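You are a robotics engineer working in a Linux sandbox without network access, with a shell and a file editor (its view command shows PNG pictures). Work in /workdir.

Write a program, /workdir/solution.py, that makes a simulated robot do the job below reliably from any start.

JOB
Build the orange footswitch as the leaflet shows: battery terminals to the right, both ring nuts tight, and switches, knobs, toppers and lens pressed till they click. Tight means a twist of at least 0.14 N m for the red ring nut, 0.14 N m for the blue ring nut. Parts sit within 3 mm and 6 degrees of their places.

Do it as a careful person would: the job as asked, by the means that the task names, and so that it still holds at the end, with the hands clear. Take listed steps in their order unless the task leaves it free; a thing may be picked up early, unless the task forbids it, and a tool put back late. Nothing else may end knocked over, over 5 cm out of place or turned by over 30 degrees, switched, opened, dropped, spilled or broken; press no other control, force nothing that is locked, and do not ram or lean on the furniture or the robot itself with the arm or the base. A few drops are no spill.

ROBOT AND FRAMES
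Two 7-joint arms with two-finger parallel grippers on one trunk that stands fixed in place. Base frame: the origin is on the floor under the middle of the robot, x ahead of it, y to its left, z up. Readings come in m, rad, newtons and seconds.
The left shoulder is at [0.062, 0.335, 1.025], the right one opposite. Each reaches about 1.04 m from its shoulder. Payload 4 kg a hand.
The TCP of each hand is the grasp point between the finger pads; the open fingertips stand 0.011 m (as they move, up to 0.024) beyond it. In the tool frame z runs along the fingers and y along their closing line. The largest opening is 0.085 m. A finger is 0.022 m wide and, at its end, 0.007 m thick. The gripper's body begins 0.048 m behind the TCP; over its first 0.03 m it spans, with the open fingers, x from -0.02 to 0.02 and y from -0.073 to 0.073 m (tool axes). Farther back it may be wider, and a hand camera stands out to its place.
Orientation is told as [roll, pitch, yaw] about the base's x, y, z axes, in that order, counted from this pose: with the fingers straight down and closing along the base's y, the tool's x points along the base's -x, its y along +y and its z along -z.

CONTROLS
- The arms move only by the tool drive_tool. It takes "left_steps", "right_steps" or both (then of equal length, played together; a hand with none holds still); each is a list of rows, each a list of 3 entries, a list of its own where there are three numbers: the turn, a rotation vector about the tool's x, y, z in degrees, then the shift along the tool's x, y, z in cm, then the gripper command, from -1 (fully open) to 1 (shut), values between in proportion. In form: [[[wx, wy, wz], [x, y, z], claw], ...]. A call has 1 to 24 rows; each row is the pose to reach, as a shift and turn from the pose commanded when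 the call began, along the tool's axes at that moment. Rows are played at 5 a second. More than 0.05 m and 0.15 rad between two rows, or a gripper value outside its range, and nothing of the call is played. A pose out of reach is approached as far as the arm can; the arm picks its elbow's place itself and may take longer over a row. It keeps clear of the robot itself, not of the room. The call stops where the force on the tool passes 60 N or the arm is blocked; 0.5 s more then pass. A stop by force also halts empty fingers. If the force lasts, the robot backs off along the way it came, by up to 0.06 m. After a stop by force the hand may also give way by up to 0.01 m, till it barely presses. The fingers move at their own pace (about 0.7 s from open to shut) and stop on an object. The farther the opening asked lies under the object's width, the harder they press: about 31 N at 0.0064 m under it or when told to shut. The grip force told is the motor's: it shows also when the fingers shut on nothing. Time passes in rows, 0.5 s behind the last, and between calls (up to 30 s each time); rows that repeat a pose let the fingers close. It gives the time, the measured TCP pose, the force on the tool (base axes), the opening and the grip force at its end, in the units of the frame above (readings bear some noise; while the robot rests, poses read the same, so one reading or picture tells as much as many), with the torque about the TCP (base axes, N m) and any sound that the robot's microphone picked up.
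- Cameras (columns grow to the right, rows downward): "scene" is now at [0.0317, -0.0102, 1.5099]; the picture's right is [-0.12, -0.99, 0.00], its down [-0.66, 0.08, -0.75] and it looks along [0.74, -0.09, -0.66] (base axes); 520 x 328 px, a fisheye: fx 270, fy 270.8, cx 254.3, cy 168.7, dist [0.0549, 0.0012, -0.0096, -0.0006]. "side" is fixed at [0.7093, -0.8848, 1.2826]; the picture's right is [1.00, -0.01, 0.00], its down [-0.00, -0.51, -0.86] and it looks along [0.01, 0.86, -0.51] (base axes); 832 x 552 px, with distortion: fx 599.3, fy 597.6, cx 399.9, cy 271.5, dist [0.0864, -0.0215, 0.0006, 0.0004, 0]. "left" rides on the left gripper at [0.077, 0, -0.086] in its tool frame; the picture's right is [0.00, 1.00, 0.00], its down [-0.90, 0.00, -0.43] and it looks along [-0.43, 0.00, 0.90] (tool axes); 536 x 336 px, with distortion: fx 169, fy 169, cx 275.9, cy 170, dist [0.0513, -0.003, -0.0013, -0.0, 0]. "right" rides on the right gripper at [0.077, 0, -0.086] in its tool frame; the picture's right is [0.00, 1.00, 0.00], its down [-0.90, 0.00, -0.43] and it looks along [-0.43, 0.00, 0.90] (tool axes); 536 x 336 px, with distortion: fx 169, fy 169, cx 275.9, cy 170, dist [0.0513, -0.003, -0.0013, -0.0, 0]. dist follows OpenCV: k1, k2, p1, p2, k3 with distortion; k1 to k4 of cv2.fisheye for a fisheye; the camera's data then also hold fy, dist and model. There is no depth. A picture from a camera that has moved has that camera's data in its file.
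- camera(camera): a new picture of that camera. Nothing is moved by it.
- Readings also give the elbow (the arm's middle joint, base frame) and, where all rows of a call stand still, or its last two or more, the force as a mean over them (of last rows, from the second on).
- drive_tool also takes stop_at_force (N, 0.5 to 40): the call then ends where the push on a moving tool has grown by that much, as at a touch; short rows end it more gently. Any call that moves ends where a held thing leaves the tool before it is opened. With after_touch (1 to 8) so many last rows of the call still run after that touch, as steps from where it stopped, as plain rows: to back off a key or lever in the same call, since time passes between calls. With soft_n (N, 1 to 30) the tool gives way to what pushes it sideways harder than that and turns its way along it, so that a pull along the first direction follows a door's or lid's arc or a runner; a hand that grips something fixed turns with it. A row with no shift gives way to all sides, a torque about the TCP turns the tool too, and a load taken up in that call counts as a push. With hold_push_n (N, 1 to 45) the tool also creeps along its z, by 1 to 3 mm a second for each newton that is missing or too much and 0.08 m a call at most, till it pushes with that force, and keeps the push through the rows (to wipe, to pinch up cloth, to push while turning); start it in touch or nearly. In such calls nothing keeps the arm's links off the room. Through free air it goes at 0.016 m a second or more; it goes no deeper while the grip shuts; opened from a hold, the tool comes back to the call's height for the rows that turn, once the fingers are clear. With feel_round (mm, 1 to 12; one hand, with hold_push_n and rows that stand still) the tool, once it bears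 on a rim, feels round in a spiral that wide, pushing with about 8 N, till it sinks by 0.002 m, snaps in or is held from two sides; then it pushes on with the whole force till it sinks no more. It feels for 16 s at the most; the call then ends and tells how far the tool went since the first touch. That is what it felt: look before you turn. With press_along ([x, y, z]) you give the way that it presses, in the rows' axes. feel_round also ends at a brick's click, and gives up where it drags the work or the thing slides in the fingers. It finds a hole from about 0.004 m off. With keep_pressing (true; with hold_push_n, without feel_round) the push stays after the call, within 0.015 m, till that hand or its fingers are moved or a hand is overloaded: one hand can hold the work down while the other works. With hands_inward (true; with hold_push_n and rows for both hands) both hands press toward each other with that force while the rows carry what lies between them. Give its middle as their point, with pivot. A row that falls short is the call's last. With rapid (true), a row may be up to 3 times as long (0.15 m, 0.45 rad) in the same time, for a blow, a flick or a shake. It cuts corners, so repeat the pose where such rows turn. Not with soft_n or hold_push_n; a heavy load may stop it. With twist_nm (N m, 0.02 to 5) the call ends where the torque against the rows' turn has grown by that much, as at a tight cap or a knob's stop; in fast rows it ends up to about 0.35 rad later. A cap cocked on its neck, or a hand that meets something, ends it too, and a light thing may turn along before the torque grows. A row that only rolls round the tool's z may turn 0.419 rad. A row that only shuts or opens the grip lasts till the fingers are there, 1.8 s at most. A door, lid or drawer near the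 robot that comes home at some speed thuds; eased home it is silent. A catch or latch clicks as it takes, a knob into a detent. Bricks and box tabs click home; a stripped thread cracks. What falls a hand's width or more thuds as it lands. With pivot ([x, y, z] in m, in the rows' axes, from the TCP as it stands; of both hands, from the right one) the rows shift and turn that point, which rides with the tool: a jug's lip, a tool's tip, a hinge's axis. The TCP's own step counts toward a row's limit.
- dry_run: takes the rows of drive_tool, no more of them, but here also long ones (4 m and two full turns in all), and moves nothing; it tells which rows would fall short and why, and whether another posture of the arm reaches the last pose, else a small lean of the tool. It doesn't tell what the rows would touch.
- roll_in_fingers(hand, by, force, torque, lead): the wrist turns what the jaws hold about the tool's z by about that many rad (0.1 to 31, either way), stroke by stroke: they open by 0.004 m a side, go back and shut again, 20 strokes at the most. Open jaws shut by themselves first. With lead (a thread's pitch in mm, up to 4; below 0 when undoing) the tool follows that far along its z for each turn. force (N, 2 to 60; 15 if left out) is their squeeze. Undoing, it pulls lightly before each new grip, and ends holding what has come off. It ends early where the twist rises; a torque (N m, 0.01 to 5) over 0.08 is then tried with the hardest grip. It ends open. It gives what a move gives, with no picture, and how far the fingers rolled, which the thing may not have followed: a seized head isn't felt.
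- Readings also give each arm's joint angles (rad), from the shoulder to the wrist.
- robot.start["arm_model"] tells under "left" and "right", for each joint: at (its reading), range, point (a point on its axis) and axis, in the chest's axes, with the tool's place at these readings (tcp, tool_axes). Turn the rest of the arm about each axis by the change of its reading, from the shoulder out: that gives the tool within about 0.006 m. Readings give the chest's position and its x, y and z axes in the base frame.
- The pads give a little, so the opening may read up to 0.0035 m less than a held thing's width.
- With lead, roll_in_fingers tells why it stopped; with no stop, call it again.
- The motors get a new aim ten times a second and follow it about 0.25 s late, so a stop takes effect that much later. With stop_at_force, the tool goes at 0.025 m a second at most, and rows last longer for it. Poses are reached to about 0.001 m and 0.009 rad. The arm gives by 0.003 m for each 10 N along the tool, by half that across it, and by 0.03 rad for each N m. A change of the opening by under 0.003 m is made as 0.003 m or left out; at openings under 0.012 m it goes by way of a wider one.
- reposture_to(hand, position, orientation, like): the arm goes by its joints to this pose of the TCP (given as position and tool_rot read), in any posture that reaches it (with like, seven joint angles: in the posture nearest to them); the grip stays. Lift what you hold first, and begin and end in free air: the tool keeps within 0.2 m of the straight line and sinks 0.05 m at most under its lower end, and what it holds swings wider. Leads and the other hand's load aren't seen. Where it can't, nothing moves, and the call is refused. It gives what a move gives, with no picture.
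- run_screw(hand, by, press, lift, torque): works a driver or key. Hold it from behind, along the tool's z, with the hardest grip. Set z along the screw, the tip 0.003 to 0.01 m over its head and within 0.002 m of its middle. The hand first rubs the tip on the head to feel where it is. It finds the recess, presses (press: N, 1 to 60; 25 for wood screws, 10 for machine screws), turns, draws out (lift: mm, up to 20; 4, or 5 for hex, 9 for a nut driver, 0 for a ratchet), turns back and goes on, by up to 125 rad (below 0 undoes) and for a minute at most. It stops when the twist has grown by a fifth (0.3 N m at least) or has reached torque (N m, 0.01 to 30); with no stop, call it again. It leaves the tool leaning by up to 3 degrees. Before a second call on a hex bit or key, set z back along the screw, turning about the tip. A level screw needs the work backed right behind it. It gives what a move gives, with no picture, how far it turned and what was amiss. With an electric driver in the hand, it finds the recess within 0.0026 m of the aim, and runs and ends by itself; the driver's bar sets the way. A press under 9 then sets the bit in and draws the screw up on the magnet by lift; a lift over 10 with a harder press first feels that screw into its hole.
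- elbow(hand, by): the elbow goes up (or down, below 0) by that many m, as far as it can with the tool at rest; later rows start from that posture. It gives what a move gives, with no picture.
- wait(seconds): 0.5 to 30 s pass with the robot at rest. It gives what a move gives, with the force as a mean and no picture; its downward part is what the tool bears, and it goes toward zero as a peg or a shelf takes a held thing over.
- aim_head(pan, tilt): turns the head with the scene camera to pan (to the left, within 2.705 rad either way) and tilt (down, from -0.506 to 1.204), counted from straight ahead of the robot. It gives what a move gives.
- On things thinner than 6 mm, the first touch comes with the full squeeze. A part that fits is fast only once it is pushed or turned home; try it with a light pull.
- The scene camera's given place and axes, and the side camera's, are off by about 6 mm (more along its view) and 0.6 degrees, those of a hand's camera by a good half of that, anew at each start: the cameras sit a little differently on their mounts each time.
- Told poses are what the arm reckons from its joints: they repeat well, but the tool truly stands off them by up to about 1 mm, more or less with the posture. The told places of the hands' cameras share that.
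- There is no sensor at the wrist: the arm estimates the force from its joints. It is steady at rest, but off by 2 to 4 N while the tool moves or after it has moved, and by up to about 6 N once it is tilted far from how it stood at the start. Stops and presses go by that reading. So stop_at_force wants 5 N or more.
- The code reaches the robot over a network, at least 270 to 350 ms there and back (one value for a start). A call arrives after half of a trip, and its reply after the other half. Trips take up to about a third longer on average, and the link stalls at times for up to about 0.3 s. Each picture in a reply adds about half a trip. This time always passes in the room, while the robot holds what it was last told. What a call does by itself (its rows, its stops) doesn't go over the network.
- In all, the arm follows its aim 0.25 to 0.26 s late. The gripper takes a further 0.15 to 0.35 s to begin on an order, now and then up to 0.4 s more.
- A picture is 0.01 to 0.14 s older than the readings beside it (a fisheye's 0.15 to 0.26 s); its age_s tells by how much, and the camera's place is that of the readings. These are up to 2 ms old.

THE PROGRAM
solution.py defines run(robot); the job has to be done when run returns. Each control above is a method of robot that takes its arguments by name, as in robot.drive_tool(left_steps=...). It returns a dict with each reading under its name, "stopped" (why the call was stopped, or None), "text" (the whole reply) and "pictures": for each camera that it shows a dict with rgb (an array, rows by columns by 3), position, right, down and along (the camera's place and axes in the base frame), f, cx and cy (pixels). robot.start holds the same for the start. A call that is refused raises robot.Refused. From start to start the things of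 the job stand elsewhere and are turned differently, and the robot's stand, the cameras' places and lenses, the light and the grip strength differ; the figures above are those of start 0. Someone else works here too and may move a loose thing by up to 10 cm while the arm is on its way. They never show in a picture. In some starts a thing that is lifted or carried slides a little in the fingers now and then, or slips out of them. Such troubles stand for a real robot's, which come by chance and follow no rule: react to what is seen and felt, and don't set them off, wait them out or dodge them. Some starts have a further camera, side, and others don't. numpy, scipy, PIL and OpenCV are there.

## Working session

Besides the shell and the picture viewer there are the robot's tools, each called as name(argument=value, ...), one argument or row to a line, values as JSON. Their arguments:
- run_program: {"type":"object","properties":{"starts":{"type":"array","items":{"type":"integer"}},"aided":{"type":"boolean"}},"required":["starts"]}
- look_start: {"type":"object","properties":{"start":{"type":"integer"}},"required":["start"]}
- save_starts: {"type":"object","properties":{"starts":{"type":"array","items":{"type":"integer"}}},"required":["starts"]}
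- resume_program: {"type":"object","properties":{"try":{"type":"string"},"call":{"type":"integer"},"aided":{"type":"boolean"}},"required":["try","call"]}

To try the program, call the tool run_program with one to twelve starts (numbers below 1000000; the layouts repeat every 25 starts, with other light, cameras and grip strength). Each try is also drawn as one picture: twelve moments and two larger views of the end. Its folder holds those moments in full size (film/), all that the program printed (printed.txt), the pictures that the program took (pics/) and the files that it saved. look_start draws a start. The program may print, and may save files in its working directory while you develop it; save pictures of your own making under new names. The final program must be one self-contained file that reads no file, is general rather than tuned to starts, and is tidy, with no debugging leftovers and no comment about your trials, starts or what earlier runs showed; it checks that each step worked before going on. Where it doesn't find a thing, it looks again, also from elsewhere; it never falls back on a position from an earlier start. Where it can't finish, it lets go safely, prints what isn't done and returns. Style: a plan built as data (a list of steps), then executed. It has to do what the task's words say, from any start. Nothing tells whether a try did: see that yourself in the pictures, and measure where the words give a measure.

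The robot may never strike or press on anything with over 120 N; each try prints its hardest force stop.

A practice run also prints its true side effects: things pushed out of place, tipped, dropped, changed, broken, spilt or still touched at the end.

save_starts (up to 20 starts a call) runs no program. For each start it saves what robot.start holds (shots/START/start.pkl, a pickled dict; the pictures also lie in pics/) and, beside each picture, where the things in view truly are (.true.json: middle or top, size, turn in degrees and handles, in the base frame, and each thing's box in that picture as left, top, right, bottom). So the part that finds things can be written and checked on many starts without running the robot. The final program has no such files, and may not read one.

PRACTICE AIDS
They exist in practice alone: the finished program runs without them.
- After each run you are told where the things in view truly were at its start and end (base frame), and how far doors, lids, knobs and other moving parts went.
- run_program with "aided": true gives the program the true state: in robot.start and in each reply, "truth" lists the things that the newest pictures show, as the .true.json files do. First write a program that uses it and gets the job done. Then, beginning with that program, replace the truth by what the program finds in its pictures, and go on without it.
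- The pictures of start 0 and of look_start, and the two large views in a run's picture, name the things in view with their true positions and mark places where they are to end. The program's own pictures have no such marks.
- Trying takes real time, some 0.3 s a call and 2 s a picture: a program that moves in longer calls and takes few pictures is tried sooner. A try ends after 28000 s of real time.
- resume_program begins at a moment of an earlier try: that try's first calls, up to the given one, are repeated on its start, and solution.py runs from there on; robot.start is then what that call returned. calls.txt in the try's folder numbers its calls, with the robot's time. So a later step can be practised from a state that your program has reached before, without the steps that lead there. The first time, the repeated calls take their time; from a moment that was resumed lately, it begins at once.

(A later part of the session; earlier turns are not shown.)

run_program(
  starts=[12000,12001,12002,12003,12004,12005,12006,12007,12008,12009,12010,12011],
)

```text
start 12000: the program ran to its end; ended at 1398 s after 509 calls; force stops 0; side effects: none; picture: runs/042_start12000/film.png
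truly, at the start (base frame, m): green battery middle [0.775, 0.311, 0.762], turned -77.0 degrees; nylon washer middle [0.786, -0.29, 0.766], turned -90.0 degrees; nylon washer middle [0.786, -0.37, 0.766], turned -90.0 degrees; circuit card middle [0.681, 0.11, 0.781], turned -90.0 degrees; orange cover middle [0.816, 0.084, 0.776], turned 179.0 degrees; red stomp switch middle [0.721, 0.26, 0.782], turned -90.0 degrees; red ring nut middle [0.74, -0.34, 0.761], turned 27.0 degrees; red switch topper middle [0.668, -0.235, 0.763], turned -77.0 degrees; blue stomp switch middle [0.611, 0.27, 0.767], turned -58.0 degrees; blue ring nut middle [0.72, -0.392, 0.761], turned -74.0 degrees; blue switch topper middle [0.622, -0.379, 0.763], turned 60.0 degrees; fluted knob middle [0.796, -0.46, 0.766], turned -90.0 degrees; fluted knob middle [0.763, -0.441, 0.766], turned -170.0 degrees; fluted knob middle [0.67, -0.444, 0.766], turned 32.0 degrees; yellow lens middle [0.533, -0.423, 0.751], turned 23.0 degrees; footswitch plate middle [0.696, -0.1, 0.772], turned -90.0 degrees
truly, at the end (base frame, m): green battery middle [0.698, -0.1, 0.769], turned -90.0 degrees; nylon washer middle [0.697, -0.168, 0.801], turned -69.0 degrees; nylon washer middle [0.697, -0.032, 0.801], turned 10.0 degrees; circuit card middle [0.698, -0.101, 0.797], turned -90.0 degrees; orange cover middle [0.698, -0.1, 0.78], turned -90.0 degrees; red stomp switch middle [0.697, -0.032, 0.798], turned -90.0 degrees; red ring nut middle [0.697, -0.032, 0.807], turned 45.0 degrees; red switch topper middle [0.697, -0.032, 0.821], turned -45.0 degrees; blue stomp switch middle [0.697, -0.168, 0.798], turned 0.0 degrees; blue ring nut middle [0.697, -0.168, 0.807], turned -54.0 degrees; blue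 switch topper middle [0.697, -0.168, 0.821], turned 79.0 degrees; fluted knob middle [0.706, -0.073, 0.81], turned -33.0 degrees; fluted knob middle [0.706, -0.101, 0.81], turned 149.0 degrees; fluted knob middle [0.706, -0.129, 0.81], turned 1.0 degrees; yellow lens middle [0.683, -0.101, 0.807], turned -59.0 degrees; teal t-shirt middle [0.684, 0.441, 0.789], its own corners (two of the hem, then the upper outer ends) [[0.692, 0.348, 0.748], [0.665, 0.452, 0.747], [0.813, 0.361, 0.757], [0.624, 0.372, 0.746]], the middle of its top edge [0.716, 0.552, 0.75], 12% lying open
The footswitch is built.

start 12001: the program ran to its end; ended at 1558 s after 598 calls; force stops 0; side effects: none; picture: runs/042_start12001/film.png
truly, at the start (base frame, m): green battery middle [0.817, 0.249, 0.765], turned 113.0 degrees; nylon washer middle [0.786, -0.29, 0.766], turned -90.0 degrees; nylon washer middle [0.786, -0.37, 0.766], turned -90.0 degrees; circuit card middle [0.681, 0.11, 0.781], turned -90.0 degrees; orange cover middle [0.859, -0.004, 0.773], turned 4.0 degrees; red stomp switch middle [0.756, 0.269, 0.767], turned 65.0 degrees; red ring nut middle [0.721, -0.264, 0.761], turned 165.0 degrees; red switch topper middle [0.637, -0.236, 0.763], turned 121.0 degrees; blue stomp switch middle [0.675, 0.302, 0.767], turned 82.0 degrees; blue ring nut middle [0.73, -0.353, 0.761], turned 139.0 degrees; blue switch topper middle [0.68, -0.316, 0.763], turned 132.0 degrees; fluted knob middle [0.819, -0.471, 0.766], turned 72.0 degrees; fluted knob middle [0.718, -0.43, 0.766], turned 84.0 degrees; fluted knob middle [0.637, -0.427, 0.766], turned 103.0 degrees; yellow lens middle [0.513, -0.426, 0.751], turned -54.0 degrees; folded teal t-shirt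 middle [0.707, -0.683, 0.774], turned -89.0 degrees
truly, at the end (base frame, m): green battery middle [0.698, -0.099, 0.769], turned -90.0 degrees; nylon washer middle [0.697, -0.168, 0.801], turned -85.0 degrees; nylon washer middle [0.697, -0.033, 0.801], turned -71.0 degrees; circuit card middle [0.697, -0.1, 0.797], turned -90.0 degrees; orange cover middle [0.697, -0.1, 0.78], turned -90.0 degrees; red stomp switch middle [0.697, -0.032, 0.798], turned 180.0 degrees; red ring nut middle [0.697, -0.032, 0.807], turned -172.0 degrees; red switch topper middle [0.697, -0.032, 0.821], turned 154.0 degrees; blue stomp switch middle [0.697, -0.168, 0.798], turned 0.0 degrees; blue ring nut middle [0.697, -0.168, 0.807], turned 145.0 degrees; blue switch topper middle [0.697, -0.168, 0.821], turned 133.0 degrees; fluted knob middle [0.705, -0.1, 0.81], turned -179.0 degrees; fluted knob middle [0.705, -0.128, 0.81], turned 140.0 degrees; fluted knob middle [0.706, -0.072, 0.81], turned 101.0 degrees; yellow lens middle [0.682, -0.1, 0.807], turned -86.0 degrees; teal t-shirt middle [0.684, 0.441, 0.789], its own corners (two of the hem, then the upper outer ends) [[0.692, 0.348, 0.748], [0.665, 0.452, 0.747], [0.813, 0.361, 0.757], [0.624, 0.372, 0.746]], the middle of its top edge [0.716, 0.552, 0.75], 12% lying open
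The footswitch is built.

start 12002: the program ran to its end; ended at 1544 s after 595 calls; force stops 0; side effects: none; picture: runs/042_start12002/film.png
truly, at the start (base frame, m): green battery middle [0.786, 0.255, 0.765], turned -90.0 degrees; nylon washer middle [0.786, -0.29, 0.766], turned -90.0 degrees; nylon washer middle [0.786, -0.37, 0.766], turned -90.0 degrees; circuit card middle [0.681, 0.11, 0.781], turned -90.0 degrees; orange cover middle [0.889, -0.094, 0.764], turned 85.0 degrees; red stomp switch middle [0.76, 0.332, 0.755], turned 73.0 degrees; red ring nut middle [0.678, -0.242, 0.761], turned -148.0 degrees; red switch topper middle [0.648, -0.317, 0.763], turned -33.0 degrees; blue stomp switch middle [0.579, 0.278, 0.767], turned -151.0 degrees; blue ring nut middle [0.698, -0.4, 0.761], turned 82.0 degrees; blue switch topper middle [0.627, -0.401, 0.763], turned 16.0 degrees; fluted knob middle [0.82, -0.465, 0.766], turned -131.0 degrees; fluted knob middle [0.775, -0.443, 0.766], turned 179.0 degrees; fluted knob middle [0.652, -0.474, 0.766], turned 72.0 degrees; yellow lens middle [0.549, -0.467, 0.763], turned 118.0 degrees; footswitch plate middle [0.696, -0.1, 0.772], turned -90.0 degrees
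truly, at the end (base frame, m): green battery middle [0.697, -0.1, 0.769], turned -89.0 degrees; nylon washer middle [0.696, -0.169, 0.801], turned -10.0 degrees; nylon washer middle [0.696, -0.033, 0.801], turned 7.0 degrees; circuit card middle [0.697, -0.101, 0.797], turned -90.0 degrees; orange cover middle [0.697, -0.1, 0.78], turned -90.0 degrees; red stomp switch middle [0.697, -0.033, 0.798], turned 180.0 degrees; red ring nut middle [0.697, -0.033, 0.807], turned -112.0 degrees; red switch topper middle [0.697, -0.033, 0.821], turned -5.0 degrees; blue stomp switch middle [0.697, -0.169, 0.798], turned 90.0 degrees; blue ring nut middle [0.697, -0.169, 0.807], turned 99.0 degrees; blue switch topper middle [0.697, -0.169, 0.821], turned 42.0 degrees; fluted knob middle [0.705, -0.073, 0.81], turned -79.0 degrees; fluted knob middle [0.705, -0.101, 0.81], turned -131.0 degrees; fluted knob middle [0.705, -0.129, 0.81], turned 108.0 degrees; yellow lens middle [0.682, -0.101, 0.807], turned -123.0 degrees; teal t-shirt middle [0.683, 0.442, 0.788], its own corners (two of the hem, then the upper outer ends) [[0.692, 0.348, 0.748], [0.665, 0.452, 0.747], [0.813, 0.361, 0.757], [0.624, 0.373, 0.746]], the middle of its top edge [0.716, 0.552, 0.75], 12% lying open
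Setback with the battery: the battery slipped in the fingers
The footswitch is built.

start 12003: the program ran to its end; ended at 4172 s after 1532 calls; force stops 0; side effects: none; picture: runs/042_start12003/film.png
truly, at the start (base frame, m): green battery middle [0.758, 0.411, 0.762], turned -64.0 degrees; nylon washer middle [0.786, -0.19, 0.766], turned -90.0 degrees; nylon washer middle [0.786, -0.27, 0.766], turned -90.0 degrees; circuit card middle [0.681, 0.21, 0.781], turned -90.0 degrees; orange cover middle [0.797, 0.144, 0.776], turned -101.0 degrees; red stomp switch middle [0.69, 0.363, 0.767], turned 166.0 degrees; red ring nut middle [0.741, -0.208, 0.761], turned -142.0 degrees; red switch topper middle [0.607, -0.193, 0.763], turned -86.0 degrees; blue stomp switch middle [0.588, 0.327, 0.767], turned 32.0 degrees; blue ring nut middle [0.721, -0.27, 0.761], turned -90.0 degrees; blue switch topper middle [0.62, -0.262, 0.763], turned 128.0 degrees; fluted knob middle [0.779, -0.34, 0.766], turned 148.0 degrees; fluted knob middle [0.723, -0.361, 0.766], turned 30.0 degrees; fluted knob middle [0.686, -0.36, 0.766], turned -90.0 degrees; yellow lens middle [0.646, -0.337, 0.763], turned 25.0 degrees; footswitch plate middle [0.696, 0.0, 0.772], turned -90.0 degrees
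truly, at the end (base frame, m): green battery middle [0.697, -0.001, 0.769], turned -90.0 degrees; nylon washer middle [0.695, 0.067, 0.801], turned -51.0 degrees; nylon washer middle [0.631, -0.03, 0.758], turned -86.0 degrees; circuit card middle [0.696, 0.0, 0.797], turned -90.0 degrees; orange cover middle [0.696, 0.0, 0.78], turned -90.0 degrees; red stomp switch middle [0.696, 0.068, 0.798], turned 90.0 degrees; red ring nut middle [0.696, 0.068, 0.807], turned -68.0 degrees; red switch topper middle [0.607, -0.193, 0.763], turned -86.0 degrees; blue stomp switch middle [0.696, -0.068, 0.798], turned 90.0 degrees; blue ring nut middle [0.697, -0.069, 0.804], turned -82.0 degrees; blue switch topper middle [0.62, -0.262, 0.763], turned 128.0 degrees; fluted knob middle [0.779, -0.34, 0.766], turned 148.0 degrees; fluted knob middle [0.723, -0.361, 0.766], turned 30.0 degrees; fluted knob middle [0.686, -0.36, 0.766], turned -90.0 degrees; yellow lens middle [0.646, -0.337, 0.763], turned 25.0 degrees; teal t-shirt middle [0.683, 0.542, 0.789], its own corners (two of the hem, then the upper outer ends) [[0.692, 0.448, 0.748], [0.664, 0.552, 0.747], [0.812, 0.461, 0.757], [0.624, 0.473, 0.746]], the middle of its top edge [0.716, 0.652, 0.75], 12% lying open
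Setback with the washer: the washer doesn't sit right
Setback with the blue ring nut: the blue ring nut slipped in the fingers
Setback with the blue ring nut: the blue ring nut slipped in the fingers
Setback with the blue ring nut: the blue ring nut couldn't be got into a good grip
Setback with the blue ring nut: the blue ring nut doesn't sit right
Setback with the blue ring nut: the blue ring nut didn't run down its thread
Setback with the blue ring nut: the blue ring nut slipped in the fingers
Setback with the blue ring nut: the blue ring nut doesn't sit right
Setback with the blue ring nut: the blue ring nut couldn't be got into a good grip
Not done: screw the blue ring nut, press the knob, press the knob, press the knob, press the red topper, press the blue topper, press the lens

start 12004: the program ran to its end; ended at 1477 s after 555 calls; force stops 0; side effects: none; picture: runs/042_start12004/film.png
truly, at the start (base frame, m): green battery middle [0.795, 0.295, 0.765], turned 78.0 degrees; nylon washer middle [0.786, -0.29, 0.766], turned -90.0 degrees; nylon washer middle [0.786, -0.37, 0.766], turned -90.0 degrees; circuit card middle [0.681, 0.11, 0.781], turned -90.0 degrees; orange cover middle [0.861, 0.207, 0.773], turned -13.0 degrees; red stomp switch middle [0.665, 0.289, 0.767], turned 48.0 degrees; red ring nut middle [0.688, -0.277, 0.761], turned -9.0 degrees; red switch topper middle [0.609, -0.341, 0.763], turned 46.0 degrees; blue stomp switch middle [0.558, 0.212, 0.767], turned 174.0 degrees; blue ring nut middle [0.721, -0.37, 0.761], turned -90.0 degrees; blue switch topper middle [0.645, -0.392, 0.763], turned -176.0 degrees; fluted knob middle [0.779, -0.423, 0.766], turned -174.0 degrees; fluted knob middle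 [0.741, -0.46, 0.766], turned -90.0 degrees; fluted knob middle [0.663, -0.447, 0.766], turned -60.0 degrees; yellow lens middle [0.594, -0.473, 0.763], turned -167.0 degrees; footswitch plate middle [0.696, -0.1, 0.772], turned -90.0 degrees
truly, at the end (base frame, m): green battery middle [0.697, -0.1, 0.769], turned -90.0 degrees; nylon washer middle [0.697, -0.169, 0.801], turned -67.0 degrees; nylon washer middle [0.697, -0.034, 0.801], turned -52.0 degrees; circuit card middle [0.697, -0.101, 0.797], turned -90.0 degrees; orange cover middle [0.697, -0.101, 0.78], turned -90.0 degrees; red stomp switch middle [0.697, -0.033, 0.798], turned 90.0 degrees; red ring nut middle [0.697, -0.033, 0.807], turned 7.0 degrees; red switch topper middle [0.697, -0.033, 0.821], turned 72.0 degrees; blue stomp switch middle [0.697, -0.169, 0.798], turned 0.0 degrees; blue ring nut middle [0.697, -0.169, 0.807], turned -63.0 degrees; blue switch topper middle [0.697, -0.169, 0.821], turned -150.0 degrees; fluted knob middle [0.705, -0.073, 0.81], turned -147.0 degrees; fluted knob middle [0.705, -0.129, 0.81], turned -122.0 degrees; fluted knob middle [0.705, -0.101, 0.81], turned 18.0 degrees; yellow lens middle [0.682, -0.101, 0.807], turned -64.0 degrees; teal t-shirt middle [0.684, 0.441, 0.789], its own corners (two of the hem, then the upper outer ends) [[0.692, 0.348, 0.748], [0.665, 0.452, 0.747], [0.813, 0.361, 0.757], [0.624, 0.372, 0.746]], the middle of its top edge [0.716, 0.552, 0.75], 12% lying open
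The footswitch is built.

start 12005: the program ran to its end; ended at 1430 s after 542 calls; force stops 0; side effects: none; picture: runs/042_start12005/film.png
truly, at the start (base frame, m): green battery middle [0.786, 0.255, 0.765], turned -90.0 degrees; nylon washer middle [0.786, -0.29, 0.766], turned -90.0 degrees; nylon washer middle [0.786, -0.37, 0.766], turned -90.0 degrees; circuit card middle [0.681, 0.11, 0.781], turned -90.0 degrees; orange cover middle [0.608, 0.106, 0.776], turned -93.0 degrees; red stomp switch middle [0.689, 0.301, 0.767], turned 90.0 degrees; red ring nut middle [0.703, -0.268, 0.761], turned 169.0 degrees; red switch topper middle [0.55, -0.24, 0.763], turned -31.0 degrees; blue stomp switch middle [0.617, 0.246, 0.767], turned 45.0 degrees; blue ring nut middle [0.712, -0.319, 0.761], turned 158.0 degrees; blue switch topper middle [0.581, -0.337, 0.763], turned 173.0 degrees; fluted knob middle [0.802, -0.422, 0.766], turned 119.0 degrees; fluted knob middle [0.741, -0.46, 0.766], turned -90.0 degrees; fluted knob middle [0.722, -0.412, 0.766], turned 19.0 degrees; yellow lens middle [0.644, -0.43, 0.763], turned 44.0 degrees; footswitch plate middle [0.696, -0.1, 0.772], turned -90.0 degrees
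truly, at the end (base frame, m): green battery middle [0.698, -0.1, 0.769], turned -90.0 degrees; nylon washer middle [0.696, -0.168, 0.801], turned -90.0 degrees; nylon washer middle [0.697, -0.033, 0.801], turned -124.0 degrees; circuit card middle [0.697, -0.101, 0.797], turned -90.0 degrees; orange cover middle [0.697, -0.101, 0.78], turned -90.0 degrees; red stomp switch middle [0.697, -0.033, 0.798], turned 90.0 degrees; red ring nut middle [0.697, -0.033, 0.807], turned -158.0 degrees; red switch topper middle [0.697, -0.033, 0.821], turned 59.0 degrees; blue stomp switch middle [0.697, -0.169, 0.798], turned 90.0 degrees; blue ring nut middle [0.697, -0.169, 0.807], turned 171.0 degrees; blue switch topper middle [0.697, -0.169, 0.821], turned -168.0 degrees; fluted knob middle [0.705, -0.129, 0.81], turned 74.0 degrees; fluted knob middle [0.705, -0.073, 0.81], turned -10.0 degrees; fluted knob middle [0.705, -0.101, 0.81], turned 38.0 degrees; yellow lens middle [0.682, -0.101, 0.807], turned 168.0 degrees; teal t-shirt middle [0.683, 0.442, 0.789], its own corners (two of the hem, then the upper outer ends) [[0.692, 0.348, 0.748], [0.664, 0.452, 0.747], [0.813, 0.361, 0.757], [0.624, 0.373, 0.746]], the middle of its top edge [0.716, 0.552, 0.75], 12% lying open
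The footswitch is built.

start 12006: the program ran to its end; ended at 1516 s after 595 calls; force stops 0; side effects: none; picture: runs/042_start12006/film.png
truly, at the start (base frame, m): green battery middle [0.766, 0.296, 0.765], turned -133.0 degrees; nylon washer middle [0.786, -0.24, 0.766], turned -90.0 degrees; nylon washer middle [0.786, -0.32, 0.766], turned -90.0 degrees; circuit card middle [0.681, 0.16, 0.781], turned -90.0 degrees; orange cover middle [0.851, 0.104, 0.771], turned 89.0 degrees; red stomp switch middle [0.756, 0.367, 0.759], turned 42.0 degrees; red ring nut middle [0.682, -0.188, 0.761], turned -111.0 degrees; red switch topper middle [0.618, -0.191, 0.763], turned -39.0 degrees; blue stomp switch middle [0.571, 0.289, 0.767], turned 84.0 degrees; blue ring nut middle [0.657, -0.299, 0.761], turned 113.0 degrees; blue switch topper middle [0.59, -0.235, 0.763], turned 148.0 degrees; fluted knob middle [0.796, -0.41, 0.766], turned -90.0 degrees; fluted knob middle [0.753, -0.377, 0.766], turned 97.0 degrees; fluted knob middle [0.686, -0.41, 0.766], turned -90.0 degrees; yellow lens middle [0.555, -0.379, 0.763], turned -139.0 degrees; footswitch plate middle [0.696, -0.05, 0.772], turned -90.0 degrees
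truly, at the end (base frame, m): green battery middle [0.697, -0.05, 0.769], turned -90.0 degrees; nylon washer middle [0.698, -0.119, 0.801], turned -67.0 degrees; nylon washer middle [0.697, 0.016, 0.801], turned -70.0 degrees; circuit card middle [0.698, -0.051, 0.797], turned -90.0 degrees; orange cover middle [0.698, -0.051, 0.78], turned -90.0 degrees; red stomp switch middle [0.697, 0.017, 0.798], turned 90.0 degrees; red ring nut middle [0.697, 0.017, 0.807], turned -110.0 degrees; red switch topper middle [0.697, 0.017, 0.821], turned -10.0 degrees; blue stomp switch middle [0.697, -0.119, 0.798], turned 90.0 degrees; blue ring nut middle [0.697, -0.119, 0.807], turned 128.0 degrees; blue switch topper middle [0.697, -0.119, 0.821], turned 160.0 degrees; fluted knob middle [0.706, -0.023, 0.81], turned -33.0 degrees; fluted knob middle [0.706, -0.051, 0.81], turned 109.0 degrees; fluted knob middle [0.706, -0.079, 0.81], turned 11.0 degrees; yellow lens middle [0.683, -0.051, 0.807], turned 137.0 degrees; teal t-shirt middle [0.684, 0.491, 0.789], its own corners (two of the hem, then the upper outer ends) [[0.692, 0.398, 0.748], [0.665, 0.502, 0.747], [0.813, 0.411, 0.757], [0.624, 0.422, 0.746]], the middle of its top edge [0.716, 0.602, 0.75], 12% lying open
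The footswitch is built.

start 12007: the program ran to its end; ended at 1519 s after 568 calls; force stops 0; side effects: none; picture: runs/042_start12007/film.png
truly, at the start (base frame, m): green battery middle [0.786, 0.305, 0.765], turned -90.0 degrees; nylon washer middle [0.786, -0.24, 0.766], turned -90.0 degrees; nylon washer middle [0.786, -0.32, 0.766], turned -90.0 degrees; circuit card middle [0.681, 0.16, 0.781], turned -90.0 degrees; orange cover middle [0.844, 0.082, 0.774], turned -61.0 degrees; red stomp switch middle [0.746, 0.29, 0.767], turned -117.0 degrees; red ring nut middle [0.732, -0.222, 0.761], turned 2.0 degrees; red switch topper middle [0.596, -0.218, 0.763], turned -130.0 degrees; blue stomp switch middle [0.701, 0.346, 0.767], turned 115.0 degrees; blue ring nut middle [0.664, -0.299, 0.761], turned 154.0 degrees; blue switch topper middle [0.616, -0.321, 0.763], turned 82.0 degrees; fluted knob middle [0.819, -0.4, 0.766], turned -123.0 degrees; fluted knob middle [0.76, -0.367, 0.766], turned -129.0 degrees; fluted knob middle [0.676, -0.362, 0.766], turned -150.0 degrees; yellow lens middle [0.636, -0.37, 0.763], turned 44.0 degrees; footswitch plate middle [0.696, -0.05, 0.772], turned -90.0 degrees
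truly, at the end (base frame, m): green battery middle [0.697, -0.05, 0.769], turned -90.0 degrees; nylon washer middle [0.696, -0.118, 0.801], turned -85.0 degrees; nylon washer middle [0.696, 0.017, 0.801], turned -111.0 degrees; circuit card middle [0.697, -0.05, 0.797], turned -90.0 degrees; orange cover middle [0.697, -0.051, 0.78], turned -90.0 degrees; red stomp switch middle [0.697, 0.018, 0.798], turned -180.0 degrees; red ring nut middle [0.697, 0.018, 0.807], turned 40.0 degrees; red switch topper middle [0.697, 0.018, 0.821], turned -125.0 degrees; blue stomp switch middle [0.697, -0.118, 0.798], turned -90.0 degrees; blue ring nut middle [0.697, -0.118, 0.807], turned 176.0 degrees; blue switch topper middle [0.697, -0.118, 0.821], turned 82.0 degrees; fluted knob middle [0.705, -0.023, 0.81], turned -165.0 degrees; fluted knob middle [0.705, -0.079, 0.81], turned -89.0 degrees; fluted knob middle [0.705, -0.051, 0.81], turned 132.0 degrees; yellow lens middle [0.682, -0.05, 0.807], turned 148.0 degrees; teal t-shirt middle [0.684, 0.491, 0.789], its own corners (two of the hem, then the upper outer ends) [[0.692, 0.398, 0.748], [0.665, 0.502, 0.747], [0.813, 0.411, 0.757], [0.624, 0.422, 0.746]], the middle of its top edge [0.716, 0.602, 0.75], 12% lying open
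The footswitch is built.

start 12008: the program ran to its end; ended at 1653 s after 653 calls; force stops 0; side effects: none; picture: runs/042_start12008/film.png
truly, at the start (base frame, m): green battery middle [0.818, 0.32, 0.765], turned 115.0 degrees; nylon washer middle [0.786, -0.24, 0.766], turned -90.0 degrees; nylon washer middle [0.786, -0.32, 0.766], turned -90.0 degrees; circuit card middle [0.681, 0.16, 0.781], turned -90.0 degrees; orange cover middle [0.866, 0.006, 0.773], turned 48.0 degrees; red stomp switch middle [0.721, 0.31, 0.782], turned -90.0 degrees; red ring nut middle [0.675, -0.21, 0.761], turned -55.0 degrees; red switch topper middle [0.617, -0.158, 0.763], turned -149.0 degrees; blue stomp switch middle [0.628, 0.299, 0.767], turned -16.0 degrees; blue ring nut middle [0.726, -0.225, 0.761], turned -4.0 degrees; blue switch topper middle [0.627, -0.256, 0.763], turned -39.0 degrees; fluted knob middle [0.785, -0.379, 0.766], turned -8.0 degrees; fluted knob middle [0.721, -0.376, 0.766], turned -180.0 degrees; fluted knob middle [0.62, -0.352, 0.766], turned -142.0 degrees; yellow lens middle [0.6, -0.426, 0.763], turned -120.0 degrees; footswitch plate middle [0.696, -0.05, 0.772], turned -90.0 degrees
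truly, at the end (base frame, m): green battery middle [0.697, -0.051, 0.769], turned -90.0 degrees; nylon washer middle [0.697, -0.12, 0.801], turned -68.0 degrees; nylon washer middle [0.697, 0.016, 0.801], turned -38.0 degrees; circuit card middle [0.697, -0.052, 0.797], turned -90.0 degrees; orange cover middle [0.697, -0.052, 0.78], turned -90.0 degrees; red stomp switch middle [0.697, 0.017, 0.798], turned -90.0 degrees; red ring nut middle [0.697, 0.017, 0.807], turned -38.0 degrees; red switch topper middle [0.697, 0.017, 0.821], turned -137.0 degrees; blue stomp switch middle [0.697, -0.119, 0.798], turned 0.0 degrees; blue ring nut middle [0.697, -0.119, 0.807], turned 12.0 degrees; blue switch topper middle [0.697, -0.119, 0.821], turned -23.0 degrees; fluted knob middle [0.705, -0.08, 0.81], turned 28.0 degrees; fluted knob middle [0.705, -0.052, 0.81], turned 84.0 degrees; fluted knob middle [0.705, -0.024, 0.81], turned -148.0 degrees; yellow lens middle [0.682, -0.052, 0.807], turned -24.0 degrees; teal t-shirt middle [0.684, 0.491, 0.789], its own corners (two of the hem, then the upper outer ends) [[0.692, 0.398, 0.748], [0.665, 0.502, 0.747], [0.813, 0.411, 0.757], [0.624, 0.422, 0.746]], the middle of its top edge [0.716, 0.602, 0.75], 12% lying open
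Setback with the battery: the battery slipped in the fingers
Setback with the cover: the cover slipped in the fingers
The footswitch is built.

start 12009: the program ran to its end; ended at 1590 s after 599 calls; force stops 0; side effects: none; picture: runs/042_start12009/film.png
truly, at the start (base frame, m): green battery middle [0.793, 0.336, 0.765], turned -58.0 degrees; nylon washer middle [0.786, -0.24, 0.766], turned -90.0 degrees; nylon washer middle [0.786, -0.32, 0.766], turned -90.0 degrees; circuit card middle [0.681, 0.16, 0.781], turned -90.0 degrees; orange cover middle [0.866, 0.226, 0.773], turned 4.0 degrees; red stomp switch middle [0.683, 0.337, 0.767], turned -11.0 degrees; red ring nut middle [0.743, -0.223, 0.761], turned -106.0 degrees; red switch topper middle [0.605, -0.172, 0.763], turned -51.0 degrees; blue stomp switch middle [0.613, 0.385, 0.755], turned 72.0 degrees; blue ring nut middle [0.705, -0.305, 0.761], turned -34.0 degrees; blue switch topper middle [0.602, -0.335, 0.763], turned -13.0 degrees; fluted knob middle [0.763, -0.371, 0.766], turned -176.0 degrees; fluted knob middle [0.72, -0.357, 0.766], turned 129.0 degrees; fluted knob middle [0.686, -0.41, 0.766], turned -90.0 degrees; yellow lens middle [0.646, -0.367, 0.763], turned 165.0 degrees; footswitch plate middle [0.696, -0.05, 0.772], turned -90.0 degrees
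truly, at the end (base frame, m): green battery middle [0.697, -0.05, 0.769], turned -90.0 degrees; nylon washer middle [0.696, 0.017, 0.801], turned -71.0 degrees; nylon washer middle [0.697, -0.119, 0.801], turned -140.0 degrees; circuit card middle [0.697, -0.05, 0.797], turned -90.0 degrees; orange cover middle [0.696, -0.05, 0.78], turned -90.0 degrees; red stomp switch middle [0.696, 0.018, 0.798], turned 90.0 degrees; red ring nut middle [0.696, 0.018, 0.807], turned -94.0 degrees; red switch topper middle [0.696, 0.018, 0.821], turned -38.0 degrees; blue stomp switch middle [0.697, -0.118, 0.798], turned 90.0 degrees; blue ring nut middle [0.697, -0.118, 0.807], turned -17.0 degrees; blue switch topper middle [0.697, -0.118, 0.821], turned 15.0 degrees; fluted knob middle [0.705, -0.078, 0.81], turned -142.0 degrees; fluted knob middle [0.705, -0.022, 0.81], turned 140.0 degrees; fluted knob middle [0.705, -0.05, 0.81], turned -5.0 degrees; yellow lens middle [0.682, -0.05, 0.807], turned 48.0 degrees; teal t-shirt middle [0.684, 0.492, 0.788], its own corners (two of the hem, then the upper outer ends) [[0.692, 0.398, 0.748], [0.665, 0.502, 0.747], [0.813, 0.411, 0.757], [0.624, 0.422, 0.746]], the middle of its top edge [0.716, 0.602, 0.75], 12% lying open
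The footswitch is built.

start 12010: the program ran to its end; ended at 1565 s after 605 calls; force stops 0; side effects: none; picture: runs/042_start12010/film.png
truly, at the start (base frame, m): green battery middle [0.806, 0.233, 0.765], turned -137.0 degrees; nylon washer middle [0.786, -0.29, 0.766], turned -90.0 degrees; nylon washer middle [0.786, -0.37, 0.766], turned -90.0 degrees; circuit card middle [0.681, 0.11, 0.781], turned -90.0 degrees; orange cover middle [0.848, 0.031, 0.774], turned -129.0 degrees; red stomp switch middle [0.666, 0.238, 0.767], turned -74.0 degrees; red ring nut middle [0.746, -0.244, 0.761], turned -155.0 degrees; red switch topper middle [0.622, -0.204, 0.763], turned 161.0 degrees; blue stomp switch middle [0.575, 0.21, 0.767], turned -95.0 degrees; blue ring nut middle [0.696, -0.335, 0.761], turned -58.0 degrees; blue switch topper middle [0.596, -0.368, 0.763], turned 118.0 degrees; fluted knob middle [0.823, -0.407, 0.766], turned 175.0 degrees; fluted knob middle [0.751, -0.479, 0.766], turned 42.0 degrees; fluted knob middle [0.649, -0.48, 0.766], turned 48.0 degrees; yellow lens middle [0.6, -0.41, 0.763], turned -11.0 degrees; footswitch plate middle [0.696, -0.1, 0.772], turned -90.0 degrees
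truly, at the end (base frame, m): green battery middle [0.696, -0.099, 0.769], turned -90.0 degrees; nylon washer middle [0.696, -0.167, 0.801], turned -9.0 degrees; nylon washer middle [0.696, -0.032, 0.801], turned 18.0 degrees; circuit card middle [0.697, -0.099, 0.797], turned -90.0 degrees; orange cover middle [0.696, -0.099, 0.78], turned -90.0 degrees; red stomp switch middle [0.696, -0.031, 0.798], turned 180.0 degrees; red ring nut middle [0.696, -0.031, 0.807], turned -174.0 degrees; red switch topper middle [0.696, -0.031, 0.821], turned -177.0 degrees; blue stomp switch middle [0.696, -0.167, 0.798], turned 0.0 degrees; blue ring nut middle [0.696, -0.167, 0.807], turned -20.0 degrees; blue switch topper middle [0.696, -0.167, 0.821], turned 143.0 degrees; fluted knob middle [0.705, -0.071, 0.81], turned 145.0 degrees; fluted knob middle [0.705, -0.099, 0.81], turned 48.0 degrees; fluted knob middle [0.705, -0.127, 0.81], turned 81.0 degrees; yellow lens middle [0.682, -0.098, 0.807], turned 94.0 degrees; teal t-shirt middle [0.683, 0.442, 0.789], its own corners (two of the hem, then the upper outer ends) [[0.692, 0.348, 0.748], [0.664, 0.452, 0.747], [0.812, 0.361, 0.757], [0.624, 0.373, 0.746]], the middle of its top edge [0.716, 0.552, 0.75], 12% lying open
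The footswitch is built.

start 12011: the program ran to its end; ended at 1590 s after 599 calls; force stops 0; side effects: none; picture: runs/042_start12011/film.png
truly, at the start (base frame, m): green battery middle [0.786, 0.355, 0.765], turned -90.0 degrees; nylon washer middle [0.786, -0.19, 0.766], turned -90.0 degrees; nylon washer middle [0.786, -0.27, 0.766], turned -90.0 degrees; circuit card middle [0.681, 0.21, 0.781], turned -90.0 degrees; orange cover middle [0.888, -0.02, 0.771], turned -66.0 degrees; red stomp switch middle [0.721, 0.36, 0.782], turned -90.0 degrees; red ring nut middle [0.699, -0.229, 0.761], turned 23.0 degrees; red switch topper middle [0.51, -0.221, 0.751], turned 20.0 degrees; blue stomp switch middle [0.593, 0.227, 0.767], turned -118.0 degrees; blue ring nut middle [0.703, -0.283, 0.761], turned 142.0 degrees; blue switch topper middle [0.579, -0.291, 0.763], turned 173.0 degrees; fluted knob middle [0.773, -0.31, 0.766], turned -170.0 degrees; fluted knob middle [0.713, -0.361, 0.766], turned -67.0 degrees; fluted knob middle [0.644, -0.328, 0.766], turned -109.0 degrees; yellow lens middle [0.6, -0.368, 0.763], turned 106.0 degrees; footswitch plate middle [0.696, 0.0, 0.772], turned -90.0 degrees
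truly, at the end (base frame, m): green battery middle [0.697, -0.001, 0.769], turned -90.0 degrees; nylon washer middle [0.697, -0.068, 0.801], turned -67.0 degrees; nylon washer middle [0.697, 0.068, 0.801], turned -53.0 degrees; circuit card middle [0.697, -0.001, 0.797], turned -90.0 degrees; orange cover middle [0.697, 0.0, 0.78], turned -90.0 degrees; red stomp switch middle [0.697, 0.067, 0.798], turned -90.0 degrees; red ring nut middle [0.697, 0.067, 0.807], turned -28.0 degrees; red switch topper middle [0.697, 0.067, 0.821], turned 114.0 degrees; blue stomp switch middle [0.697, -0.069, 0.798], turned 0.0 degrees; blue ring nut middle [0.697, -0.069, 0.807], turned 172.0 degrees; blue switch topper middle [0.697, -0.069, 0.821], turned -171.0 degrees; fluted knob middle [0.705, 0.027, 0.81], turned -93.0 degrees; fluted knob middle [0.705, -0.029, 0.81], turned -40.0 degrees; fluted knob middle [0.705, -0.001, 0.81], turned -106.0 degrees; yellow lens middle [0.682, -0.001, 0.807], turned -23.0 degrees; teal t-shirt middle [0.684, 0.541, 0.789], its own corners (two of the hem, then the upper outer ends) [[0.692, 0.448, 0.748], [0.665, 0.552, 0.747], [0.813, 0.461, 0.757], [0.624, 0.472, 0.746]], the middle of its top edge [0.716, 0.652, 0.75], 12% lying open
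The footswitch is built.
```

```bash
cd /workdir; cmp solution.py dev/old/solution_042.py && echo same; ls runs/042_start12003; cat runs/042_start12003/printed.txt; wc -l dev/src/*; ls runs/042_start12003/pics | wc -l
```

```text
same
calls.txt
film
film.png
pics
printed.txt
solution.py
Setback with the washer: the washer doesn't sit right
Setback with the blue ring nut: the blue ring nut slipped in the fingers
Setback with the blue ring nut: the blue ring nut slipped in the fingers
Setback with the blue ring nut: the blue ring nut couldn't be got into a good grip
Setback with the blue ring nut: the blue ring nut doesn't sit right
Setback with the blue ring nut: the blue ring nut didn't run down its thread
Setback with the blue ring nut: the blue ring nut slipped in the fingers
Setback with the blue ring nut: the blue ring nut doesn't sit right
Setback with the blue ring nut: the blue ring nut couldn't be got into a good grip
Not done: screw the blue ring nut, press the knob, press the knob, press the knob, press the red topper, press the blue topper, press the lens
   114 dev/src/10_base.py
    99 dev/src/15_shapes.py
   350 dev/src/20_vision.py
   313 dev/src/25_scene.py
   253 dev/src/30_arm.py
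   214 dev/src/40_planner.py
    44 dev/src/50_plan.py
   235 dev/src/60_bench.py
   192 dev/src/70_porter.py
   198 dev/src/80_builder.py
    12 dev/src/90_main.py
  2024 total
670
```

```bash
cd /workdir/dev; cat src/80_builder*; cat src/50_plan*
```

```text
# ------------------------------------------------------------------ mounting the parts

ATTEMPTS = 8


class Builder(Porter):
    """Carries out the steps of the plan."""

    def bring(self, step):
        """Gets the part into a grip in which it can be mounted and returns that move, or None if the part
        turns out to have fallen onto its seat. A part that was mounted in vain is taken off first."""
        thing, seat, arm = step.thing, step.seat(self.scene.plate), None
        for _ in range(8):
            loose, thing.mounted = not thing.mounted, False
            if loose:
                self.locate(thing, arm)
                if np.linalg.norm((thing.pose - seat)[:3, 3]) < 4 * MM and thing.kind.apart(thing.pose, seat) < ASKEW:
                    return None
            planner = Planner(self.scene, self.arms, step, self.shunned)
            move = planner.first_move(straight=loose)
            if move is None:
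                self.drag(thing)
                raise Setback(f"no grip fits the {thing.name} where it lies")
            if move.place is not None and step.hides and not self.sits_right(step.hides):
                if not self.carry_out(step.hides):
                    raise Setback(f"the {step.hides.thing.name} under it is out of place")
                continue
            print("move", move.arm.hand, brief(move.pick, True), move.place is not None and brief(move.place, True))  #DBG
            arm = move.arm
            self.shunned.append(move.pick)
            if self.pick(thing, move, seen=loose):
                self.shunned.pop()
                arm.rise(0.015 + (0 if loose else step.entry))
                if move.place is not None:
                    return move
                self.put_down(arm, *planner.stop_for(arm))
        raise Setback(f"the {thing.name} couldn't be got into a good grip")

    def insert(self, step, move):
        """Lowers the held part onto its seat, and gives it a firm push if it is one that clicks."""
        arm, load, T, clicks = move.arm, move.arm.load, move.place, step.action == "press"
        for _ in range(3):
            T = self.tool_for(load, step.seat(arm.plate), T)
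            self.travel(arm, shifted(T, min(step.entry + 0.045, 0.09) * EZ))
            self.see_plate(arm, self.see_load(arm))
            T = self.tool_for(load, step.seat(arm.plate), T)
            above = shifted(T, (step.entry + 5 * MM) * EZ)
            if np.linalg.norm(arm.within_reach(above) - above) > MM or angle(T[:3, 2], move.place[:3, 2]) > ASKEW:
                break
            arm.go(above, settle=1)
            fingers = overlap(T[None], gripper_points(round(arm.width / MM)), self.scene.obstacles())[0]
            allowed = max(fingers, 0) + 4 * MM
            state = lambda tag: print(tag, ((inv(step.seat(arm.plate)) @ arm.tool @ load.held)[:3, 3] / MM).round(1), "allowed", round(allowed / MM, 1), np.round(arm.read("contact_force"), 1), self.link.clicked)  #DBG
            state("above")  #DBG
            if arm.touch(T, 7, 8 * MM) > allowed:
                state("rim")  #DBG
                arm.feel_round(PUSH if clicks else 10)
            state("touch")  #DBG
            if clicks and self.link.clicked:
                return
            if arm.tool[2, 3] - T[2, 3] < allowed:
                if clicks:
                    arm.push()
                    state("push")  #DBG
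                return
            arm.rise(above[2, 3] - arm.aim[2, 3])
        self.shunned += [load.origin, move.place]
        raise Setback(f"the {step.thing.name} doesn't go onto its seat")

    def place(self, step):
        """Puts the part on its seat and lets go of it."""
        move = self.bring(step)
        if move:
            self.insert(step, move)
            self.let_go(move.arm)
        step.thing.pose, step.thing.mounted = step.seat(self.scene.plate), True

    def arm_for(self, step):
        """The arm at work, if it reaches the part's seat with its fingers straight down; else the nearer one."""
        T = pose(step.seat(self.scene.plate)[:3, 3] + 0.04 * EZ, tool_axes(np.pi))
        return min(self.arms, key=lambda arm: (not arm.reaches(T), arm.parked, np.linalg.norm(T[:3, 3] - arm.shoulder)))

    def sits_right(self, step):
        """Whether pictures, from a second side if need be, show the part on its seat."""
        thing, arm, views = step.thing, min(self.arms, key=lambda arm: arm.parked), []
        for _ in range(2):
            views.append(self.view_point(arm, thing.pose[:3, 3], views))
            if thing.kind is not COVER:
                self.see_plate(arm, views[-1])
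            seat = step.seat(arm.plate)
            sights = self.scene.witness(thing, seat[:3, 3], views)
            x, _ = fit(lambda x: sights(nudged(seat, x)), [4 * MM] * 3 + [0.07] * 3, (6, 4, 3, 2), 30)
            there, best = score(sights(seat)), score(sights(nudged(seat, x)))
            print("mounted", round(there, 2), round(best, 2), (x[:3] / MM).round(1), np.degrees(x[3:]).round(1)); [NOTE("mounted", q.view, thing, nudged(seat, x), q.free) for q in sights(seat)]; TRUE(thing, seat)  #DBG
            near = np.linalg.norm(x[:3]) < 3 * MM and thing.kind.apart(seat, nudged(seat, x)) < 6 * DEG
            if max(there, best) > max(0.4, score(sights(seat @ spun(np.pi))) - 0.05) and (near or there > best - 0.08):
                return True
        return False

    def press_on_top(self, step):
        """Presses on the part with shut fingers."""
        arm, top = self.arm_for(step), step.thing.kind.corners[:, 2].max()
        T = self.fingertips_at(arm, apply(step.seat(arm.plate), top * EZ), np.pi - arm.side * np.pi / 2, 0)
        self.travel(arm, shifted(T, 0.015 * EZ), 0)
        arm.touch(T, 7, 4 * MM)
        print("thumb", round((arm.tool - T)[2, 3] / MM, 1))  #DBG
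        arm.push()
        print("thumb", round((arm.tool - T)[2, 3] / MM, 1), self.link.clicked)  #DBG
        arm.rise(0.015)

    def tighten(self, step):
        """Turns a ring nut down. Returns whether it is tight: the twist has risen, and it is at the thread's end."""
        arm, height, gap, twisted = self.arm_for(step), 2 * step.thing.kind.middle, np.inf, False
        yaw = np.pi + heading(step.thing.pose[:3, 3] - arm.shoulder) + 1.0

        def tool_at(z, opening):
            foot = apply(arm.plate, step.place - THREAD * EZ)
            return self.fingertips_at(arm, foot + z * EZ, yaw, opening)

        self.travel(arm, shifted(tool_at(height, 0.015), 0.025 * EZ), 0.034)
        self.see_plate(arm, arm.look())
        for _ in range(6):
            top, before = tool_at(height, 0.015), gap
            arm.go(shifted(top, (min(gap, THREAD + 5 * MM) + 5 * MM) * EZ), 0.015, settle=3)
            gap = arm.touch(top, 6, 4 * MM, 1.5 * MM)
            arm.rise(5 * MM)
            print("nut", round(gap / MM, 1), twisted); TRUE(step.thing, step.thing.pose)  #DBG
            if twisted and gap < 2.5 * MM:
                return True
            if gap > THREAD + 5 * MM or not twisted and gap > max(before - MM, 2.5 * MM):
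                break
            way = np.clip(gap + MM, 2 * MM, 4.5 * MM)
            arm.grip(0.034)
            arm.touch(tool_at(max(gap, way) + 1.5 * MM, 0.024), 10)
            if twisted:
                arm.turn_nut(-np.pi)
                arm.grip(0.034)
            twisted = arm.turn_nut(2 * np.pi * way / PITCH)
            arm.grip(0.034)
            arm.rise(height + 5 * MM)
        return False

    def lay(self, step):
        if not (step.thing.mounted and self.sits_right(step)):
            self.place(step)
            if not self.sits_right(step):
                raise Setback(f"the {step.thing.name} doesn't sit right")

    def press(self, step):
        if not self.link.clicked:
            self.place(step)
        for _ in range(2):
            if not self.link.clicked:
                self.press_on_top(step)
        if not self.link.clicked:
            raise Setback(f"the {step.thing.name} hasn't clicked")
        step.thing.pose, step.thing.mounted = step.seat(self.scene.plate), True

    def screw(self, step):
        if not step.thing.mounted:
            self.lay(step)
        if not self.tighten(step):
            self.place(step)
            raise Setback(f"the {step.thing.name} didn't run down its thread")
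        step.thing.pose = shifted(step.seat(self.scene.plate), -THREAD * EZ)

    def carry_out(self, step):
        """Does a step, with a new look at everything after each setback. Returns whether it is done."""
        self.link.clicked, self.shunned = False, []
        while step.setbacks < ATTEMPTS:
            try:
                if self.scene is None:
                    self.get_ready()
                elif step.setbacks:
                    self.free_hands()
                    self.survey()
                self.scene.mirages = []
                getattr(self, step.action)(step)
                return True
            except Exception as setback:
                step.setbacks += 1
                self.shunned += [arm.load.origin for arm in self.arms if arm.load and step.setbacks > 1]
                print(f"Setback with the {step.thing.name}: {setback}")
                isinstance(setback, Setback) or print(traceback.format_exc())  #DBG
        return False

    def withdraw(self):
        """Lets go safely and takes the hands clear of the work."""
        for _ in range(3):
            try:
                self.free_hands()
                for arm in self.arms if self.scene else ():
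                    self.park(arm)
                return
            except Exception as setback:
                print(f"Setback while withdrawing: {setback}")


# ------------------------------------------------------------------ the plan

class Step:
    """A step of the leaflet: the `action` ("lay", "press" or "screw") that mounts a part.

    `place` is where the part's foot ends, in mm in the plate's frame, and `entry` how much higher it
    first meets its seat. `hides` is the earlier step whose part lies loose under this one.
    """

    def __init__(self, action, name, handling, place, entry, hides=None):
        self.action, self.thing, self.handling = action, Thing(name, handling.kind), handling
        self.place, self.entry, self.hides = np.array(place) * MM, entry * MM, hides
        self.setbacks = 0

    def seat(self, plate):
        return plate @ pose(self.place + self.thing.kind.middle * EZ)


def make_plan():
    battery = Handling(BATTERY, Pinch(EY, 26, 4), Pinch(EX, 49, 4), Pinch(EZ, 17, 4), slack=7)
    switches = {colour: Handling(switch(colour), Pinch(EY, 20, 7)) for colour in BUSHINGS}
    # The card is held by its edges or, if it has come off its stand, by the parts on it.
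    card = Handling(CARD, Pinch(EY, 44, -6.5), Pinch(EY, 33, 7, handicap=1.5))
    cover = Handling(COVER, Pinch(EY, 57, 12), tilts=(0, 7, 14, 22, 32, 42, 52))
    washer = Handling(WASHER, Pinch(EY, 27, -6.5), tilts=(0, 7, 14), slack=9)
    nuts = {colour: Handling(nut(colour), Pinch(EY, 24, 1.5)) for colour in BUSHINGS}
    knob = Handling(KNOB, Pinch(EY, 19, 4))
    toppers = {colour: Handling(topper(colour), Pinch(EY, 22, 3)) for colour in BUSHINGS}
    lens = Handling(LENS, Pinch(EY, 12, 2.5), drop=5)
    lay_battery = Step("lay", "battery", battery, (0, 0, 3.5), 10)
    lay_card = Step("lay", "card", card, (0, 0, 24), 8, hides=lay_battery)
    return [
        lay_battery,
        *[Step("press", f"{c} switch", switches[c], (*at, 16.5), 6) for c, at in BUSHINGS.items()],
        lay_card,
        Step("lay", "cover", cover, (0, 0, 3.5), 64, hides=lay_card),
        *[Step("lay", "washer", washer, (*at, 43), 24) for at in BUSHINGS.values()],
        *[Step("screw", f"{c} ring nut", nuts[c], (*at, 52), 15) for c, at in BUSHINGS.items()],
        *[Step("press", "knob", knob, (*at, 44), 13) for at in SHAFTS],
        *[Step("press", f"{c} topper", toppers[c], (*at, 58), 9) for c, at in BUSHINGS.items()],
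        Step("press", "lens", lens, (*LED, 43), 9),
    ]
```

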